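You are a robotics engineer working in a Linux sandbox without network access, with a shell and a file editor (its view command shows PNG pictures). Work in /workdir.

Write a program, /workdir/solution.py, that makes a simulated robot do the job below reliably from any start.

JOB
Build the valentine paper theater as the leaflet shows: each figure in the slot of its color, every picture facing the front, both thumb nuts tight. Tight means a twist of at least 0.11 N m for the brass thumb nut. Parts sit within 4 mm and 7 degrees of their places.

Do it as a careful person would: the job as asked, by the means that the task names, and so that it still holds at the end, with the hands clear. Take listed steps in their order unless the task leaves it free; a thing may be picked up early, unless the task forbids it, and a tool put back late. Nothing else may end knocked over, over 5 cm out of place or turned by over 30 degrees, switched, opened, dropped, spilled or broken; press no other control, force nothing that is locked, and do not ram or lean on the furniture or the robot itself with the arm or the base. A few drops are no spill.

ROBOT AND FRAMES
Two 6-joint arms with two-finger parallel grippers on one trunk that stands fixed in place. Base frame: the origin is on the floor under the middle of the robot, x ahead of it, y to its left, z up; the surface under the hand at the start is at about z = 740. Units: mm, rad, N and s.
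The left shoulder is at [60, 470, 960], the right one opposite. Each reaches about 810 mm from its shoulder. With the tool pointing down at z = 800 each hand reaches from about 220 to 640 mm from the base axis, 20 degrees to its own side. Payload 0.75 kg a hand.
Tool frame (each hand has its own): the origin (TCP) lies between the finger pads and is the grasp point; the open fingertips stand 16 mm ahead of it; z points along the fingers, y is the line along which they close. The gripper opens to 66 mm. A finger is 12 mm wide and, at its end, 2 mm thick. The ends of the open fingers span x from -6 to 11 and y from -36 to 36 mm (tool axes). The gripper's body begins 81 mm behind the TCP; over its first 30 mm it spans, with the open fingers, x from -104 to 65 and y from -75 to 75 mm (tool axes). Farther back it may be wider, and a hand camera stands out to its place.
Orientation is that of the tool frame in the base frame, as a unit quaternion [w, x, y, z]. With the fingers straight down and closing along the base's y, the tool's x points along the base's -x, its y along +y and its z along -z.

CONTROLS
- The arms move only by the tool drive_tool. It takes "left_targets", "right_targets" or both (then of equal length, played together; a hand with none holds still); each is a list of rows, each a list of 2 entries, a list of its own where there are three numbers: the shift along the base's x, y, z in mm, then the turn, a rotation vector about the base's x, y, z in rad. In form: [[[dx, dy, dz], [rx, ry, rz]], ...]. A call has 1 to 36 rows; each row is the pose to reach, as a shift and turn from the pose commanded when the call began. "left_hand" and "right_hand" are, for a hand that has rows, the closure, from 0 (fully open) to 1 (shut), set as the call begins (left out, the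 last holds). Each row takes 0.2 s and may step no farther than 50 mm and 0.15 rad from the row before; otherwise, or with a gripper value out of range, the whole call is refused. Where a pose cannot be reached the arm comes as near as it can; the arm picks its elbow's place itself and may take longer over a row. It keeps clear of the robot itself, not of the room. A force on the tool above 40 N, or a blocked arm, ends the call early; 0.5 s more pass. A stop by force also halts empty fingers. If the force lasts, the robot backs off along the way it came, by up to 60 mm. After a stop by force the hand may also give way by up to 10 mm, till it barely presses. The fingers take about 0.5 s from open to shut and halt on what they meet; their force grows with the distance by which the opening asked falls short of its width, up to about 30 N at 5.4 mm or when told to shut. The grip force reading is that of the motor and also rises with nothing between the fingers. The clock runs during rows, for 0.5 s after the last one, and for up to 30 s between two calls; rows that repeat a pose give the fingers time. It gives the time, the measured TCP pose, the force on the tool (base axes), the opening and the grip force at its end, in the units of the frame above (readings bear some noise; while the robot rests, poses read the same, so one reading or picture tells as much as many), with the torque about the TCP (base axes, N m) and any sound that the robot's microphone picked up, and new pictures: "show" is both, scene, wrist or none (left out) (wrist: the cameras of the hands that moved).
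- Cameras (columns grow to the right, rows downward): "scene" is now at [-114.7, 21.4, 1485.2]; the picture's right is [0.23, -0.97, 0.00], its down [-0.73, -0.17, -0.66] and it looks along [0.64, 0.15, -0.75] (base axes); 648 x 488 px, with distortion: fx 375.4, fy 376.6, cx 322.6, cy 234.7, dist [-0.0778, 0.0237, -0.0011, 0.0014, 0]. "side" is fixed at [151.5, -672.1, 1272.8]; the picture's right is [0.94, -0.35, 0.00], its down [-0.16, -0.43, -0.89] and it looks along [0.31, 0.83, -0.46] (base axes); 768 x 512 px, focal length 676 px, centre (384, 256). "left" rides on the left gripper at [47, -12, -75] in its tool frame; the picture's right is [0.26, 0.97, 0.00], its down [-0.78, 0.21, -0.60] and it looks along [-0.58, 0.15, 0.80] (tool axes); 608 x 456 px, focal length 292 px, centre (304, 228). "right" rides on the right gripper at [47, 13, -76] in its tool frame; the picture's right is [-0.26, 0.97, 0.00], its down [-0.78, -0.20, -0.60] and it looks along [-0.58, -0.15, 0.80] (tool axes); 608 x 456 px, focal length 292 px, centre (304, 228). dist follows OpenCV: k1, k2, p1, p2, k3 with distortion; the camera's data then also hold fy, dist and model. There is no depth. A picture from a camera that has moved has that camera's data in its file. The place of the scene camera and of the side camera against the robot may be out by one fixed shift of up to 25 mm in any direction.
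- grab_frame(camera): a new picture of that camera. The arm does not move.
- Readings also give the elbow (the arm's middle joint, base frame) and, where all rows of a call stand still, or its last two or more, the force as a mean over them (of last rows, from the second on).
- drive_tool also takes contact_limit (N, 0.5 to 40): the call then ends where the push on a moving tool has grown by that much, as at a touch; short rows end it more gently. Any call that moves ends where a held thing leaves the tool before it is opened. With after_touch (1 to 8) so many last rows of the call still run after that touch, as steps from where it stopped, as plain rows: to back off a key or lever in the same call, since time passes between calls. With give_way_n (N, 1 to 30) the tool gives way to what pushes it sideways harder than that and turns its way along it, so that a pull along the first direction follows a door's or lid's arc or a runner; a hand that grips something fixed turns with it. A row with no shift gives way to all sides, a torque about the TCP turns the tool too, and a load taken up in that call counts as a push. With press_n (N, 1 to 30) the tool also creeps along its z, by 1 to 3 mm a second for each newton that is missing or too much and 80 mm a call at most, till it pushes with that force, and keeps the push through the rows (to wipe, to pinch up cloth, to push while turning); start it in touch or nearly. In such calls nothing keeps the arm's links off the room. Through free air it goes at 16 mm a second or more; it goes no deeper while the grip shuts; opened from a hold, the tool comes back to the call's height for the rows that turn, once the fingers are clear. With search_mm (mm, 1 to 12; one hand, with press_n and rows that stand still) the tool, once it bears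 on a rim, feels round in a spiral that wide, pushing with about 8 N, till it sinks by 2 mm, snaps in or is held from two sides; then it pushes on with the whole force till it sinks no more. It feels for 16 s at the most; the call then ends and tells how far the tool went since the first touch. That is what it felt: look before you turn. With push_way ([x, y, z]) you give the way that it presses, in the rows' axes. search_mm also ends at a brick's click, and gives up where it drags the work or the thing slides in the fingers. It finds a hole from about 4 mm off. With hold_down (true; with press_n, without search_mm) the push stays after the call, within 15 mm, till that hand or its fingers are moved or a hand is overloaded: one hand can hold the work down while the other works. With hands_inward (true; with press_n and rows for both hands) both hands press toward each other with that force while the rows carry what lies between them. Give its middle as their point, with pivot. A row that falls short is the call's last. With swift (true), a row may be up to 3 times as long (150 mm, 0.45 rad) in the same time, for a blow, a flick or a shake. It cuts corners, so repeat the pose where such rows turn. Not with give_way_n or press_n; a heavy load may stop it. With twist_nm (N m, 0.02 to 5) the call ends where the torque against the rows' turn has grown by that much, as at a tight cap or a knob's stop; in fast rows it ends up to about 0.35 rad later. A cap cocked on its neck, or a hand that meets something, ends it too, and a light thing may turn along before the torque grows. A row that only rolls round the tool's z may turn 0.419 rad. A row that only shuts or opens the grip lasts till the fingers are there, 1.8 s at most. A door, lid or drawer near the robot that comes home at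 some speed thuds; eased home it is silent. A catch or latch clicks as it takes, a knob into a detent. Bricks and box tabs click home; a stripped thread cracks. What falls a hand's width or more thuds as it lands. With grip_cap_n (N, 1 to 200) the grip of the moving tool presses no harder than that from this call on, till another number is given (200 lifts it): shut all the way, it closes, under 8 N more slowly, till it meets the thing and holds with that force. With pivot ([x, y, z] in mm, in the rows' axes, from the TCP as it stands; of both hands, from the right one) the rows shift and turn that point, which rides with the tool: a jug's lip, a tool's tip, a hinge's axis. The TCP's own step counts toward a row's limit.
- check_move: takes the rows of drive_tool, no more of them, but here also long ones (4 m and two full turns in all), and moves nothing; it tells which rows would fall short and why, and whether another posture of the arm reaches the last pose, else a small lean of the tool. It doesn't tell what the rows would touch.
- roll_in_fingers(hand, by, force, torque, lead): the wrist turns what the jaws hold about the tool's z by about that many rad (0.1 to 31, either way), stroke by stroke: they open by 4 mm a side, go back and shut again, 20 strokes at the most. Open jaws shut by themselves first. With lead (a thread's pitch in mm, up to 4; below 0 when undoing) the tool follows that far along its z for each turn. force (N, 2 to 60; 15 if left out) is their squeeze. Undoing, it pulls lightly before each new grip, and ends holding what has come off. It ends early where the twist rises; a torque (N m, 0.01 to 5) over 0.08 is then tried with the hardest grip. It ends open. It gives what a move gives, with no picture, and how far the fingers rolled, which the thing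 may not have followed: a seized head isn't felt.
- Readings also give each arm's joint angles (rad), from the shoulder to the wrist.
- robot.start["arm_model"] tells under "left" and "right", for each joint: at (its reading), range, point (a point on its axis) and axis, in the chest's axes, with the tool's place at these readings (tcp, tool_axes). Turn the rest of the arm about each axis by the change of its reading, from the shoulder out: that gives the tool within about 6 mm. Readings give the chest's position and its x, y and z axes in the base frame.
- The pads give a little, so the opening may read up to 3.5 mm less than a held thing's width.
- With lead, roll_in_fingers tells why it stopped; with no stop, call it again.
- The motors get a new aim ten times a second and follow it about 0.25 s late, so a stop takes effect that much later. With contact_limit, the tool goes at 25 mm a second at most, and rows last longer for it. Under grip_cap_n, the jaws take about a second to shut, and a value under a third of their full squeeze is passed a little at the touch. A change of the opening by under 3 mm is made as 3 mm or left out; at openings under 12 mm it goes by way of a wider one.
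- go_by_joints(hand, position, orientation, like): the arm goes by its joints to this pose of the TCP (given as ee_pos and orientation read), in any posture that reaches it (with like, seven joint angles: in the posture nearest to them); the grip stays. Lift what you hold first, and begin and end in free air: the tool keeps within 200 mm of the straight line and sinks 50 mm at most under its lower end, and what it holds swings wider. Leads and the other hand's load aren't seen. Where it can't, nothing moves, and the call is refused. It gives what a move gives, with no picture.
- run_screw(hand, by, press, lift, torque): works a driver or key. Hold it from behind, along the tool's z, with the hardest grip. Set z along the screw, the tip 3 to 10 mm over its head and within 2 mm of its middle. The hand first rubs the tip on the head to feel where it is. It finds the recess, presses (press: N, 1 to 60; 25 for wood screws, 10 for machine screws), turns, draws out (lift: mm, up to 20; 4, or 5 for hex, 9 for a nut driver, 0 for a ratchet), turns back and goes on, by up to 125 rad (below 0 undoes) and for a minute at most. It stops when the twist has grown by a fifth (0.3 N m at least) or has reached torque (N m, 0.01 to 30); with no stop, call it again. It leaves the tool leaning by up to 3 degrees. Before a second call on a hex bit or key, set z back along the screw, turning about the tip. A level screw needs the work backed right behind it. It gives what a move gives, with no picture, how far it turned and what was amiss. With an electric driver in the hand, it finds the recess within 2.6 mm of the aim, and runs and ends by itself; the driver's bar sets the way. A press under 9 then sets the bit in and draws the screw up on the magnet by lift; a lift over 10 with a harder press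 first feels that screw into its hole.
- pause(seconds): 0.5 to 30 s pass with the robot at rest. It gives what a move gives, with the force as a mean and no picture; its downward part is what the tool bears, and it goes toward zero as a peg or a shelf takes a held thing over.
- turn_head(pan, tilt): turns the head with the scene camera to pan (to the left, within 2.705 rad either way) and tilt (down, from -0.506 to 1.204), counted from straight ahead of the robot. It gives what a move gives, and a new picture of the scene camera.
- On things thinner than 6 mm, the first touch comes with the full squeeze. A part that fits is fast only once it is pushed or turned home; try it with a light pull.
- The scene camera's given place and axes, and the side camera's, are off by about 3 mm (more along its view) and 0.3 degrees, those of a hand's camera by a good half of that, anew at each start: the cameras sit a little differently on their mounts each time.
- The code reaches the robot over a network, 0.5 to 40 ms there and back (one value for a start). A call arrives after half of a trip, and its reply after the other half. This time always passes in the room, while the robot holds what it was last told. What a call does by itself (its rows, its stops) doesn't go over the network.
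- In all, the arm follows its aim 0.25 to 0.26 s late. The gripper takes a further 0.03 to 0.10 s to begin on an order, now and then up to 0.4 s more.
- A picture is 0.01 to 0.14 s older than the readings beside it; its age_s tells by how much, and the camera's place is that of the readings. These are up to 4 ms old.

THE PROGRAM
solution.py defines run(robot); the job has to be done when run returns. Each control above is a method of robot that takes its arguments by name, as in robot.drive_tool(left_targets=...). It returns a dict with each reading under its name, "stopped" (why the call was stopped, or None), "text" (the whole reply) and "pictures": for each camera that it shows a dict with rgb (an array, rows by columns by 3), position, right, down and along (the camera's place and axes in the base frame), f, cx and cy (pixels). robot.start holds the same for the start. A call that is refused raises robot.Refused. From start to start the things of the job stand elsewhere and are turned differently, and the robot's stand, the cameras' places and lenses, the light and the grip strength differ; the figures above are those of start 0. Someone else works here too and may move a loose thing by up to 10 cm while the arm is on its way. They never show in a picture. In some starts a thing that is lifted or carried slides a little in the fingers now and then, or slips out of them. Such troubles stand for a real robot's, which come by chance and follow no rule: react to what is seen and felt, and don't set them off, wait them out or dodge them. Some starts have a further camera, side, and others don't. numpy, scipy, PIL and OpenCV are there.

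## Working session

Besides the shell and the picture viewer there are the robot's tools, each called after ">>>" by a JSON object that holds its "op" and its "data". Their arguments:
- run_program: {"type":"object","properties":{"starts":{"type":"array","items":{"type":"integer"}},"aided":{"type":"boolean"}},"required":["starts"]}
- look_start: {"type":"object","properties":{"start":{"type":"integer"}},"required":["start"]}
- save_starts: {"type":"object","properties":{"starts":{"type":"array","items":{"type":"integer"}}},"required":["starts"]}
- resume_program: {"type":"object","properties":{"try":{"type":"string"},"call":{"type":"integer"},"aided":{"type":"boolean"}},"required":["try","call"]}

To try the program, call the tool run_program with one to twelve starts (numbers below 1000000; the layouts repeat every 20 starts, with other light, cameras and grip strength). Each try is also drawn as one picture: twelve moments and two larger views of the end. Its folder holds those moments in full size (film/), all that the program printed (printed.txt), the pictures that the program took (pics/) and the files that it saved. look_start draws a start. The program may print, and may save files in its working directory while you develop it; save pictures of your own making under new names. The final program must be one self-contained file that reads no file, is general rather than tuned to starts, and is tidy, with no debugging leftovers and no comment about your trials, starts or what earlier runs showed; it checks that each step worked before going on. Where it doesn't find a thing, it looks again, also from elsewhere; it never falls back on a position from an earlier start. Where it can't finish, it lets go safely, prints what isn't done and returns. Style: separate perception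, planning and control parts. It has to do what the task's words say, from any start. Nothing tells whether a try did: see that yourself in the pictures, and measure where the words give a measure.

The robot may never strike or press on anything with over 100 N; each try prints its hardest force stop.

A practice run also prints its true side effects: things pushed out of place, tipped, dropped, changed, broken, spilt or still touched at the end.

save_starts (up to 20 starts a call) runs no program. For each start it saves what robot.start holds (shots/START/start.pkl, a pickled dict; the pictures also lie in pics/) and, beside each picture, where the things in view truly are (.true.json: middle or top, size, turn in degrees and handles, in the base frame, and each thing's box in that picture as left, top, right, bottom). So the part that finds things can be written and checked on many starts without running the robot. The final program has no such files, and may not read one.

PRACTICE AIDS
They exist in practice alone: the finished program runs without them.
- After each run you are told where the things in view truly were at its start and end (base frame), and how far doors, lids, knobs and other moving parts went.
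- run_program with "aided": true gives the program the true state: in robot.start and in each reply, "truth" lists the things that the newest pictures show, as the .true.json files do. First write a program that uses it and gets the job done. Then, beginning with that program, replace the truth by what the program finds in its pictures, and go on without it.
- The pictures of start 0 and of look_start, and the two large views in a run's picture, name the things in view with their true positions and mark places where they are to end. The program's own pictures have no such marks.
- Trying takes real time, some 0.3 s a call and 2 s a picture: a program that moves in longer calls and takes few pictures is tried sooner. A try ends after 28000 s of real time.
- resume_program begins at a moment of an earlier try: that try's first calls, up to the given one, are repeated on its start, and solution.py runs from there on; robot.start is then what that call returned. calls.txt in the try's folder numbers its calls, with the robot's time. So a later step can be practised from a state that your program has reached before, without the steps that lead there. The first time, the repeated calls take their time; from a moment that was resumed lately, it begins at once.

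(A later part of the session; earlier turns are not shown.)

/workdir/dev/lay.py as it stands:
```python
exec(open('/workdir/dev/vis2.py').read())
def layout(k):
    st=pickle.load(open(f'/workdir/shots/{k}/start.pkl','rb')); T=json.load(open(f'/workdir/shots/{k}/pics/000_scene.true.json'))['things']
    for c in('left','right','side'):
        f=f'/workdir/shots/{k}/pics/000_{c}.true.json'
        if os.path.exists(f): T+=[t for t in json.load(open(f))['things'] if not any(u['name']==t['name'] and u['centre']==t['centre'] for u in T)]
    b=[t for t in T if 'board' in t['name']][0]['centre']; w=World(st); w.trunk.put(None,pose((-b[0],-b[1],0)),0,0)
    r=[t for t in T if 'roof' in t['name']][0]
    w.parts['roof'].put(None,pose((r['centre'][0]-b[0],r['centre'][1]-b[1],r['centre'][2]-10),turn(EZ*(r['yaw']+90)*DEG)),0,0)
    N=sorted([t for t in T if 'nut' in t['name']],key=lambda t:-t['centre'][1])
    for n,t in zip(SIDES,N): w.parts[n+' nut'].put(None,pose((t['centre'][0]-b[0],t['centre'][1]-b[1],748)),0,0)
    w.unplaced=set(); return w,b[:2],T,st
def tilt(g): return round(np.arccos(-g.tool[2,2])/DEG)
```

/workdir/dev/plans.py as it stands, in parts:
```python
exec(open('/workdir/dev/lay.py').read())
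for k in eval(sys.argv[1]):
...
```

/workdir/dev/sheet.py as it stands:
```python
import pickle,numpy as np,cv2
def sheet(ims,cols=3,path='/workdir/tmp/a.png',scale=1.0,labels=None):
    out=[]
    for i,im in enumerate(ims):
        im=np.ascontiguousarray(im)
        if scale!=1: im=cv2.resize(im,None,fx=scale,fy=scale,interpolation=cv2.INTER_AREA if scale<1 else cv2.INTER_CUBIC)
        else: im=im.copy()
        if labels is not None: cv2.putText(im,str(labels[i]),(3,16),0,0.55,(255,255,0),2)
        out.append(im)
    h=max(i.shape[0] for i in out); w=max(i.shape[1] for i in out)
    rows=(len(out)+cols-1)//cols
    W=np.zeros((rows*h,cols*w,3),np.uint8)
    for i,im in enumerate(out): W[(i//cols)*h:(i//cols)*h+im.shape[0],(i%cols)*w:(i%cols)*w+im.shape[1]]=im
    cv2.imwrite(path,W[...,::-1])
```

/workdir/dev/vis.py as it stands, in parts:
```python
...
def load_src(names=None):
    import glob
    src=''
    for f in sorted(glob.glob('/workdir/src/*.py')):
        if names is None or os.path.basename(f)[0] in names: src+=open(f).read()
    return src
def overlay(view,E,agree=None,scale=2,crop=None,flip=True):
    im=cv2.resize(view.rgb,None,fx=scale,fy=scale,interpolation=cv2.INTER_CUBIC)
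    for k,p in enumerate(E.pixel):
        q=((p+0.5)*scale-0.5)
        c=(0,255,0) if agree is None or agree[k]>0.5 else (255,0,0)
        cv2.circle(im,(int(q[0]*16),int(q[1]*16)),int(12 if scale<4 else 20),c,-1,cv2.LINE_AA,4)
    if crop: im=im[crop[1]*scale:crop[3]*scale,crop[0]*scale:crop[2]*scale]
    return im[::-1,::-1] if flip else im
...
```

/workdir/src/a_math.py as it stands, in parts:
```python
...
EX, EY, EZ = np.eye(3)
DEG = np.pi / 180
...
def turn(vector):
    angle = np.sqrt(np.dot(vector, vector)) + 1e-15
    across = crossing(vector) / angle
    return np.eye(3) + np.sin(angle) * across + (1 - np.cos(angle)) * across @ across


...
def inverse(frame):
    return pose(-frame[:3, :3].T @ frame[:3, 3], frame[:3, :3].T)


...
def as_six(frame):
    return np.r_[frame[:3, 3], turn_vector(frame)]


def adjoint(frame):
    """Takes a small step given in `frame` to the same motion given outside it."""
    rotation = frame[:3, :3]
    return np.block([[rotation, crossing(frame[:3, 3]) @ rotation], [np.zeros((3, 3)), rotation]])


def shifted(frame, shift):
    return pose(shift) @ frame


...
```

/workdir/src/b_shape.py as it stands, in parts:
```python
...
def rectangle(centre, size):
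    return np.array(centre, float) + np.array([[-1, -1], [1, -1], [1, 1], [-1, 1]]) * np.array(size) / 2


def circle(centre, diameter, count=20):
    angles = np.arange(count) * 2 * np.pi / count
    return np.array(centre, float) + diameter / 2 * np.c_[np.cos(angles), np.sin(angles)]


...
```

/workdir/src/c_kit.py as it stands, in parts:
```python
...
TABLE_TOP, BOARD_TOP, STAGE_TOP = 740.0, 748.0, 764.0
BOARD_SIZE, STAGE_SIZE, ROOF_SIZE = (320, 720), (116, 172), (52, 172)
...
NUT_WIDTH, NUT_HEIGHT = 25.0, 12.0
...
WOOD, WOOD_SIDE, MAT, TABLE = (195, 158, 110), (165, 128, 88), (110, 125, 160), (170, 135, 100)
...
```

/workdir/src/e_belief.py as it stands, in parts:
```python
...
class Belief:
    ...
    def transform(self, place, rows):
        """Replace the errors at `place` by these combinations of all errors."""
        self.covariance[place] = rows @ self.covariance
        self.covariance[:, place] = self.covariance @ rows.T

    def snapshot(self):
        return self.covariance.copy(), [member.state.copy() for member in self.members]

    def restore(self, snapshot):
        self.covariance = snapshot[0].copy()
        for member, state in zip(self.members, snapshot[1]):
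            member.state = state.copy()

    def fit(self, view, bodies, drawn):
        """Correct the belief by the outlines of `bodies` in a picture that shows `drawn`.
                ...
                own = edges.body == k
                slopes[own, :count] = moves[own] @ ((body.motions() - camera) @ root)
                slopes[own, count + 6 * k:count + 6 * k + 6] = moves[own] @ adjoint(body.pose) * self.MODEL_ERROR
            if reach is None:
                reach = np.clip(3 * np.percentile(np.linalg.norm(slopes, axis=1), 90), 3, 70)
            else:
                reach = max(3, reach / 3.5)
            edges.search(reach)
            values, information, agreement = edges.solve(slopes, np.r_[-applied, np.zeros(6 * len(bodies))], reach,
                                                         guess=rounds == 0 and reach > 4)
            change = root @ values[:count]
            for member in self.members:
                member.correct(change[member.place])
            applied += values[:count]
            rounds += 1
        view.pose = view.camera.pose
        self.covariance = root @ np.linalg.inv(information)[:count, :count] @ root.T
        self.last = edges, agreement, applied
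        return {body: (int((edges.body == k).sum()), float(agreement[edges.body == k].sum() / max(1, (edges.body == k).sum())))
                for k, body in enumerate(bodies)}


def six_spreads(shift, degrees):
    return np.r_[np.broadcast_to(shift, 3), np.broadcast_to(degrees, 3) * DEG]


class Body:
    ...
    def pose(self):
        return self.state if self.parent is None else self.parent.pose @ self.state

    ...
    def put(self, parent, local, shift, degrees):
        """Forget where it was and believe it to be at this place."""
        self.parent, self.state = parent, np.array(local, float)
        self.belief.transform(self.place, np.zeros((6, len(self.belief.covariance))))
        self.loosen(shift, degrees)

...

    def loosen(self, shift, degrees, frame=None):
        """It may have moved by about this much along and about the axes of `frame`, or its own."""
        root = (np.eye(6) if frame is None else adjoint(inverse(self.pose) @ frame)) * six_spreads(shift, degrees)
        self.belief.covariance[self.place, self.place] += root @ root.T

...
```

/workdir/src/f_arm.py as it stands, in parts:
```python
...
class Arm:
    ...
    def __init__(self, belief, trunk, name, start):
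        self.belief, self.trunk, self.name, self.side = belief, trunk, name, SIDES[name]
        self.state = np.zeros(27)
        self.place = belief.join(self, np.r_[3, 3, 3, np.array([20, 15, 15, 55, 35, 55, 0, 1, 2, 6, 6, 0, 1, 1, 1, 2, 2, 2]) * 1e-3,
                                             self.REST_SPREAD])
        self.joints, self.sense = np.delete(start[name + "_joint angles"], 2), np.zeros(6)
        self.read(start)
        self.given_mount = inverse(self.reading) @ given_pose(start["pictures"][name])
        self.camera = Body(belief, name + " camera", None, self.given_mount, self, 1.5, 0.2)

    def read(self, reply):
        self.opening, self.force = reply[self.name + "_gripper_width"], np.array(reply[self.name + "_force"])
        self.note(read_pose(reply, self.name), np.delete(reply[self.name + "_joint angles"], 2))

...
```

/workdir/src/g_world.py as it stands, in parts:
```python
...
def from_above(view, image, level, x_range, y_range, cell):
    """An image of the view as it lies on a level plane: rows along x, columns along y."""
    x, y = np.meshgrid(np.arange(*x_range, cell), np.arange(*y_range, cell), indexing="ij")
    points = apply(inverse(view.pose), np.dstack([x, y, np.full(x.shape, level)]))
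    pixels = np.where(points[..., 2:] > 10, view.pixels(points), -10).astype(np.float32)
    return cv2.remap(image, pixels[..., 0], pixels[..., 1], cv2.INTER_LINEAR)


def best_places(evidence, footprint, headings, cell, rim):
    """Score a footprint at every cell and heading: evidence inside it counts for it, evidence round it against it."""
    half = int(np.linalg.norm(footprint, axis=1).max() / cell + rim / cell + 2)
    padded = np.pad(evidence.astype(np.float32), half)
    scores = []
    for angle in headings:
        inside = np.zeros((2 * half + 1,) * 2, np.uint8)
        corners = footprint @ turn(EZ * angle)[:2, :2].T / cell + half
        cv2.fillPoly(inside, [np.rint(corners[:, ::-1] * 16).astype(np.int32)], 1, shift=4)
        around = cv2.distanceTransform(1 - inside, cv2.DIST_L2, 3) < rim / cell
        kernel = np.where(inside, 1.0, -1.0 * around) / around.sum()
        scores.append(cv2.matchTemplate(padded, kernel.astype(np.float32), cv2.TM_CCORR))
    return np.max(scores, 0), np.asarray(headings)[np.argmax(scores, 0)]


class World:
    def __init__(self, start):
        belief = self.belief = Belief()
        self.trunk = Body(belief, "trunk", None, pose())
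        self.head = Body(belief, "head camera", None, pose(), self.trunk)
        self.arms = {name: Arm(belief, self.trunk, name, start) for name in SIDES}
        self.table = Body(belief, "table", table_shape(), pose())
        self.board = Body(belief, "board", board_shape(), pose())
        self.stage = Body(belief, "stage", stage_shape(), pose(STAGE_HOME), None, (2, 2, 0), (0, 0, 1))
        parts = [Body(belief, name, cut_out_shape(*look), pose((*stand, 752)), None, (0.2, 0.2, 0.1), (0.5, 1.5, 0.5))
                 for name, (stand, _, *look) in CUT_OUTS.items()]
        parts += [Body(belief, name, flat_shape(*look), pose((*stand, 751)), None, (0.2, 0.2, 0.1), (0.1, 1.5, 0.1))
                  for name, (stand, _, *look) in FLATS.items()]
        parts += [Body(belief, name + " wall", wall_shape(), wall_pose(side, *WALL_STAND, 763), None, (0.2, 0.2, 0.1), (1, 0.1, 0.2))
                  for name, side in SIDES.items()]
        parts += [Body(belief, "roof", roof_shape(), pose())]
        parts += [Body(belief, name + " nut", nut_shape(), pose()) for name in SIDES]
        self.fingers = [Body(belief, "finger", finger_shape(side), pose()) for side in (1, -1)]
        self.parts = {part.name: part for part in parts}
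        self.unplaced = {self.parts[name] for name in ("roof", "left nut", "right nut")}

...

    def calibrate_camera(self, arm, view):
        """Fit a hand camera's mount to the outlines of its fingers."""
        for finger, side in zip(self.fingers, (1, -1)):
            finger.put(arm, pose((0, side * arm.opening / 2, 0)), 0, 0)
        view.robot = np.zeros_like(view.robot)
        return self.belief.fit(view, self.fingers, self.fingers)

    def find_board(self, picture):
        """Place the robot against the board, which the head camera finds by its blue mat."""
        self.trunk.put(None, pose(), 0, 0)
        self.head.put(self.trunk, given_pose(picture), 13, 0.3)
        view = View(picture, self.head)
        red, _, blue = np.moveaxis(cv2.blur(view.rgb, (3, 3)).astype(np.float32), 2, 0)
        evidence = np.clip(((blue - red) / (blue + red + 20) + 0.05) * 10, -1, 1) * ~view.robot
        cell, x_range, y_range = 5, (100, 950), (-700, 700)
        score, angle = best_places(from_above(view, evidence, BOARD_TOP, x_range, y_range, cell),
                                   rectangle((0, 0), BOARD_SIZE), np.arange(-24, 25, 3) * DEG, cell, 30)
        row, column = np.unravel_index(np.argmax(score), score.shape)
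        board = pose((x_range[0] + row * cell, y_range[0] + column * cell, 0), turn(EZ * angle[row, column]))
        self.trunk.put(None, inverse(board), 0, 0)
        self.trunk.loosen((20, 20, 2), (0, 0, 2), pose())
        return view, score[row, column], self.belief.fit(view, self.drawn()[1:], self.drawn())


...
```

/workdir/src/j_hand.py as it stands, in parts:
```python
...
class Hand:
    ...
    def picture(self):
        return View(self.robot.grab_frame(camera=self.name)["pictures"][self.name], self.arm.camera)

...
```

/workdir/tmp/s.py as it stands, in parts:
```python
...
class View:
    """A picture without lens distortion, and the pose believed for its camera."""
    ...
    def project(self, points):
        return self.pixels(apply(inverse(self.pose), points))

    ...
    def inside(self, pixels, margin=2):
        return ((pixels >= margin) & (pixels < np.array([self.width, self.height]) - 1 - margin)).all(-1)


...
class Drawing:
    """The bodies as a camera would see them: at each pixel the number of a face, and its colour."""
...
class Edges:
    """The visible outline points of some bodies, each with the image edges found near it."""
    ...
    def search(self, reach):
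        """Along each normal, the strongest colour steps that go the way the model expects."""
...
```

```bash
cd /workdir; export OMP_NUM_THREADS=1 OPENBLAS_NUM_THREADS=1; python3 - <<'E'
p='/workdir/src/e_belief.py'; s=open(p).read()
s=s.replace('''        self.last = edges, agreement, applied
''','''        self.last = edges, agreement, applied  # dev
''')
s=s.replace('''def six_spreads(shift''','''def agreement(seen):
    """Of all the outline points that a fit reports, the part that agrees with the picture."""
    return sum(count * share for count, share in seen.values()) / (sum(count for count, _ in seen.values()) + 5)


def six_spreads(shift''')
s=s.replace("values, information, agreement = edges.solve","values, information, agrees = edges.solve").replace("edges, agreement, applied","edges, agrees, applied")
s=s.replace('''        return {body: (int((edges.body == k).sum()), float(agreement[edges.body == k].sum() / max(1, (edges.body == k).sum())))
                for k, body in enumerate(bodies)}''','''        counts, sums = (np.bincount(edges.body, weights, len(bodies)) for weights in (None, agrees))
        return dict(zip(bodies, zip(counts, sums / np.maximum(counts, 1))))''')
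s=s.replace('''    def loosen(self''','''    def rename(self, like):
        """Take one of its turns that look the same for its pose."""
        self.belief.transform(self.place, adjoint(inverse(like)) @ np.eye(len(self.belief.covariance))[self.place])
        self.state = self.state @ like

    def rides_on(self, other):
        return self is other or isinstance(self.parent, Body) and self.parent.rides_on(other)

    def loosen(self''')
open(p,'w').write(s)

p='/workdir/src/g_world.py'; s=open(p).read()
s=s.replace('''class World:
''','''def strangeness(view, drawing):
    """Where the mat or the table should show: 1 where something else does, -1 where they do. Elsewhere 0."""
    rgb = cv2.GaussianBlur(view.rgb.astype(np.float32), (0, 0), 0.8) + 8
    tint, bright = rgb / rgb.sum(2, keepdims=True), rgb.sum(2)
    drawn = drawing.colours[drawing.face]
    drawn /= drawn.sum(2, keepdims=True)
    strange, known = np.ones(bright.shape, np.float32), np.zeros(bright.shape, bool)
    for ground in (MAT, TABLE, WOOD):
        there = (np.abs(drawn - np.divide(ground, sum(ground))).sum(2) < 0.004) & ~view.robot
        if there.sum() > 200:
            unlike = np.maximum(np.linalg.norm(tint - np.median(tint[there], 0), axis=2) / 0.045,
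                                (bright / np.percentile(bright[there], 75) - 1) / 0.3)
            near = cv2.dilate(there.astype(np.uint8), np.ones((5, 5), np.uint8)) > 0
            strange[near] = np.minimum(strange, 2 * unlike - 2)[near]
            known |= there
    known = cv2.erode(known.astype(np.uint8), np.ones((3, 3), np.uint8)) > 0
    return np.maximum(strange, -1) * known


Doubt = namedtuple("Doubt", "body shift degrees frame", defaults=[None])


class World:
''')
s=s.replace('''    def calibrate_camera(''','''    def see(self, view, *doubts):
        """Take in a picture. A doubted body that does not show where it is believed to be is sought farther off."""
        belief, drawn = self.belief, self.drawn()
        groups = [[body for body in drawn if body.rides_on(doubt.body)] for doubt in doubts]
        seen = belief.fit(view, [body for body in drawn[1:] if not any(body in group for group in groups)], drawn)
        for doubt, group in zip(doubts, groups):
            before = belief.snapshot()
            near = belief.fit(view, group, drawn)
            if agreement(near) < 0.7:
                after = belief.snapshot()
                belief.restore(before)
                doubt.body.loosen(*doubt[1:])
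                far = belief.fit(view, group, drawn)
                if agreement(far) > agreement(near) + 0.12:
                    say('   WIDE', doubt.body.name, agreement(near), agreement(far), six(inverse(after[1][belief.members.index(doubt.body)]) @ doubt.body.state))  # dev
                    near = far
                else:
                    belief.restore(after)
            seen.update(near)
        keep(view, drawn)  # dev
        return seen

    def likely_places(self, view, footprint, level, headings, count):
        """The places on and round the board at which something of this outline and height shows, the best first."""
        cell, x_range, y_range = 2.0, (-240, 180), (-420, 420)
        evidence = from_above(view, strangeness(view, Drawing(view, self.drawn())), level, x_range, y_range, cell)
        score, angle = best_places(evidence, footprint, headings, cell, 12, 5)
        for _ in range(count):
            row, column = np.unravel_index(np.argmax(score), score.shape)
            yield score[row, column], pose((x_range[0] + row * cell, y_range[0] + column * cell, 0), turn(EZ * angle[row, column]))
            cv2.circle(score, (int(column), int(row)), 12, -9.0, -1)

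    def find_loose(self, view, part):
        """Seek the roof or a nut in a picture."""
        is_roof = part is self.parts["roof"]
        footprint, level = (rectangle((0, 0), ROOF_SIZE), 15) if is_roof else (circle((0, 0), NUT_WIDTH), 8)
        before, best = self.belief.snapshot(), (0.0, None)
        self.unplaced.add(part)
        for score, place in list(self.likely_places(view, footprint, BOARD_TOP + level, np.arange(0, 180 if is_roof else 1, 4) * DEG, 3)):
            self.belief.restore(before)
            foot = BOARD_TOP if (np.abs(place[:2, 3]) < np.divide(BOARD_SIZE, 2)).all() else TABLE_TOP
            if is_roof:
                part.put(None, shifted(place, EZ * (BOARD_TOP + 7)), (3, 3, 1.5), (2, 6, 2))
            else:
                part.put(None, shifted(place, EZ * foot), (3, 3, 0), 0)
            merit = score + agreement(self.belief.fit(view, [part], self.drawn() + [part]))
            say('   candidate', part.name, score, merit, six(part.pose))  # dev
            if merit > best[0]:
                best = merit, self.belief.snapshot()
        self.belief.restore(best[1] if best[0] > 1.0 else before)
        if best[0] > 1.0:
            self.unplaced.remove(part)

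    def calibrate_camera(''')
s=s.replace('''def best_places(evidence, footprint, headings, cell, rim):''','''def best_places(evidence, footprint, headings, cell, rim, gap):''')
s=s.replace('''        around = cv2.distanceTransform(1 - inside, cv2.DIST_L2, 3) < rim / cell
        kernel = np.where(inside, 1.0, -1.0 * around) / around.sum()
''','''        outside = cv2.distanceTransform(1 - inside, cv2.DIST_L2, 3) * cell
        around = (outside > gap) & (outside < rim)
        kernel = 0.5 * (inside / inside.sum() - around / around.sum())
''').replace("cell, 30)","cell, 30, 0)")
open(p,'w').write(s)
E
cat > dev/rec.py <<'E'


import pickle, time, sys
np.set_printoptions(precision=2, suppress=True, linewidth=200)
class Rec:
    def __init__(s, robot):
        s.robot = robot; s.start = robot.start; s.Refused = robot.Refused; s.log = []; s.add('start', {}, robot.start)
    def add(s, name, kw, r):
        r = dict(r)
        if r.get('pictures'):
            r['pictures'] = {k: {**p, 'rgb': cv2.imencode('.png', np.ascontiguousarray(p['rgb']))[1]} for k, p in r['pictures'].items()}
        s.log.append((name, kw, r))
    def __getattr__(s, name):
        f = getattr(s.robot, name)
        def call(**kw):
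            r = f(**kw); s.add(name, kw, r); return r
        return call
    def save(s):
        pickle.dump(s.log, open('log.pkl', 'wb')); pickle.dump(KEPT, open('views.pkl', 'wb'))
OUT = open('out.txt', 'w'); KEPT = {}
def say(*a):
    print(len(REC.log) - 1, *[round(float(x), 2) if isinstance(x, (float, np.floating)) else x for x in a], file=OUT, flush=True)
def six(p):
    d = as_six(p); return np.r_[d[:3], d[3:] / DEG].round(1)
def keep(view, drawn):
    KEPT[len(REC.log) - 1] = dict(pose=view.pose, bodies={b.name: b.pose for b in drawn})
def truth(name):
    for _, _, r in REC.log[::-1]:
        t = [t for t in r.get('truth', []) if name in t['name']]
        if t: return t
plain_run = run
def run(robot):
    global REC
    REC = Rec(robot); t = time.process_time()
    try: globals().get('experiment', plain_run)(REC)
    except Exception:
        import traceback; traceback.print_exc(); traceback.print_exc(file=OUT); OUT.flush()
    finally: say('END cpu', time.process_time() - t, 'sim', REC.log[-1][2].get('time')); REC.save()
E
cat > dev/vis2.py <<'E'
import sys,pickle,os,glob,time,json
sys.path.insert(0,'/workdir/dev')
from vis import *
exec(load_src())
np.set_printoptions(precision=2,suppress=True,linewidth=200)
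QUIET=True
def say(*a):
    if not QUIET: print(*[round(float(x), 2) if isinstance(x, (float, np.floating)) else x for x in a])
def six(p):
    d = as_six(p); return np.r_[d[:3], d[3:] / DEG].round(1)
def keep(*a): pass
def folder(run): return glob.glob(f'/workdir/runs/{run}*')[0]
def load_log(run):
    return pickle.load(open(folder(run)+'/log.pkl','rb'))
def pic(L,k):
    p=dict(list(L[k][2]['pictures'].values())[0]); p['rgb']=cv2.imdecode(p['rgb'],cv2.IMREAD_UNCHANGED); return p
class Cam:
    def __init__(s,p): s.pose=p
class Run:
    def __init__(s,run,views=None):
        s.L=load_log(run); s.K=pickle.load(open(views or folder(run)+'/views.pkl','rb'))
        st=dict(s.L[0][2]); s.w=World(st); s.B={b.name:b for b in s.w.belief.members if isinstance(b,Body)}
    def view(s,k): return View(pic(s.L,k),Cam(s.K[k]['pose']))
    def shown(s,k,scale=1,at=None,half=80,only=None,dots=True):
        """picture k with the believed outlines; at: body name or world point to crop round"""
        v=s.view(k); P=s.K[k]['bodies']; D=[]
        for n,p in P.items(): b=s.B[n]; b.parent=None; b.state=p; D.append(b)
        E=Edges(v,Drawing(v,D),[b for b in D[1:] if only is None or b.name in only]); E.search(3)
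        ag=(E.strength*np.exp(-0.5*(E.offset/0.8)**2)).sum(1)*3
        if not dots: E.pixel=E.pixel[:0]
        crop=None
        if at is not None:
            c=v.project(P[at][:3,3] if isinstance(at,str) else np.array(at,float)); c=np.clip(c,half,np.array([v.width,v.height])-half).astype(int); crop=(c[0]-half,c[1]-half,c[0]+half,c[1]+half)
        return overlay(v,E,ag,scale,crop,flip='scene' not in s.L[k][2]['pictures'])
E
cat > tmp/t.py <<'E'
exec(open('/workdir/dev/lay.py').read())
ims=[]
for k in range(20):
    w0,b,T,st=layout(k); w=World(st); v,sc,seen=w.find_board(st['pictures']['scene']); t=time.time()
    out=[]
    for n in('roof','left nut','right nut'):
        QUIET=k not in eval(sys.argv[1]); w.find_loose(v,w.parts[n])
        if w.parts[n] in w.unplaced: out.append('none'); continue
        d=min((six(inverse(w0.parts[m].pose)@w.parts[n].pose) for m in w.parts if m[-3:]==n[-3:]),key=lambda d:abs(d[:2]).sum()); out.append(d[:2] if 'nut' in n else d)
    print(k,round(float(sc),2),round(agreement(seen),2),*out,round(time.time()-t,1))
    if k in eval(sys.argv[1]):
        w.unplaced|={w.parts[n] for n in('roof','left nut','right nut')}
        ims+=[v.rgb[130:400,60:600],np.repeat(((strangeness(v,Drawing(v,w.drawn()))+1)*127).astype(np.uint8)[130:400,60:600,None],3,2)]
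sheet(ims,2)
E
rm -f tmp/a.png; python3 tmp/t.py "[1,17]"
```

```text
0 0.56 0.71 [-0.1  0.1 -0.3 -0.3 -1.3  0.4] [ 0.4 -0.4] [0.5 0.1] 0.8
   candidate roof 0.57 1.35 [-128.9    9.5  755.7   -0.8  -10.7   41.6]
   candidate roof 0.44 0.94 [-113.6   -6.5  755.1    3.9   -9.2   43.3]
   candidate roof 0.42 0.87 [-146.3   28.2  755.     3.1   -7.9   43.2]
   candidate left nut 0.96 1.44 [-129.9 -134.7  748.     0.     0.     0. ]
   candidate left nut 0.91 1.42 [-140.   175.2  748.     0.     0.     0. ]
   candidate left nut 0.39 0.39 [ -74. -250.  748.    0.    0.    0.]
   candidate right nut 0.91 1.42 [-140.   175.3  748.     0.     0.     0. ]
   candidate right nut 0.39 0.39 [ -74. -250.  748.    0.    0.    0.]
   candidate right nut 0.39 0.78 [-129.7 -135.8  748.     0.     0.     0. ]
1 0.53 0.68 [  -0.4   -0.3    1.7  -14.8    6.7 -177.6] [0.1 0.3] [-0.   0.3] 0.7
2 0.55 0.71 [-0.  -0.1 -0.9 -0.  -1.3  0.1] [0.  0.3] [-0.3  0.2] 0.8
3 0.48 0.73 [ 0.9  0.1  4.3 -1.6 10.4 -1.2] [0.6 0.6] [0.  0.5] 0.8
4 0.46 0.62 [ 4.1  0.2  9.  -0.3  8.3 -0.4] [-0.1  0.2] [0.2 0.6] 0.8
5 0.38 0.62 [ 2.   0.4  0.7 -1.9 -3.7 -0.9] [ 0.4 -0.5] [ 0.5 -0.2] 0.7
6 0.48 0.67 [  -0.2   -0.4   -0.8    3.4   -0.7 -179.9] [ 0.7 -0.6] [-0.3  0.1] 0.7
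7 0.47 0.68 [  0.1  -0.   -1.   -2.3   0.1 179.7] [ 0.3 -0.3] [-0.6  0.8] 0.8
8 0.47 0.71 [ 0.3  0.1 -0.9  0.  -0.6 -0.2] [ 0.4 -0. ] [0.9 0.7] 0.9
9 0.53 0.7 [ -1.4  -0.8   4.6 -15.3   1.2 178. ] [-0.5  0.5] [-0.1 -0.6] 0.8
10 0.48 0.66 [ 0.2  0.4 -0.7  0.  -2.2 -0. ] [0.7 0.5] [0.2 0.4] 0.9
11 0.51 0.71 [ -2.9  -0.8   8.1  -0.4 -10.7   0.7] [0.5 0.2] [ 0.4 -0.7] 0.9
12 0.53 0.69 [ 0.1  0.  -1.  -0.  -0.8  0. ] [-0.  -0.4] [-0.2  1.3] 0.9
13 0.55 0.68 [ 0.3  0.1 -0.8 -0.1 -1.1 -0.1] [ 0.6 -0.1] [0.5 0.3] 0.9
14 0.51 0.69 [ 0.3  0.4 -0.8  0.1 -1.3 -0.3] [ 0.8 -0.1] [0.4 0.5] 0.9
15 0.48 0.63 [ 0.1  0.3 -0.9  0.1 -1.5  0. ] [0.6 0. ] [0.7 0. ] 0.8
16 0.54 0.68 [ 0.2 -0.1 -0.9  0.2 -2.4  0.1] [-0. -0.] [ 0.1 -0.6] 0.9
   candidate roof 0.66 1.46 [-124.2   -0.5  755.6    0.1   -2.5  134.6]
   candidate roof 0.48 0.99 [-111.1   11.3  754.6    0.2   -2.1  134.7]
   candidate roof 0.47 0.93 [-144.8  -21.2  754.5   -0.1   -2.   134.8]
   candidate left nut 0.97 1.49 [-129.4 -134.9  748.     0.     0.     0. ]
   candidate left nut 0.84 1.34 [-149.5  125.5  748.     0.     0.     0. ]
   candidate left nut 0.38 0.38 [-64. 254. 748.   0.   0.   0.]
   candidate right nut 0.84 1.38 [-149.8  125.5  748.     0.     0.     0. ]
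   candidate right nut 0.42 0.97 [-129.6 -135.2  748.     0.     0.     0. ]
   candidate right nut 0.38 0.38 [-64. 254. 748.   0.   0.   0.]
17 0.32 0.67 [ 2.6  0.5  2.6 -1.8 -0.9 -0.4] [0.6 0.1] [0.2 0.5] 0.9
18 0.56 0.7 [ 0.1  0.4 -0.8 -0.3 -1.6 -0. ] [0.3 0.2] [-0.   0.3] 1.0
19 0.53 0.68 [-0.2  0.2 -0.5 -0.5 -3.1 -0.4] [ 0.4 -0.1] [-0.1 -0.3] 1.0
```

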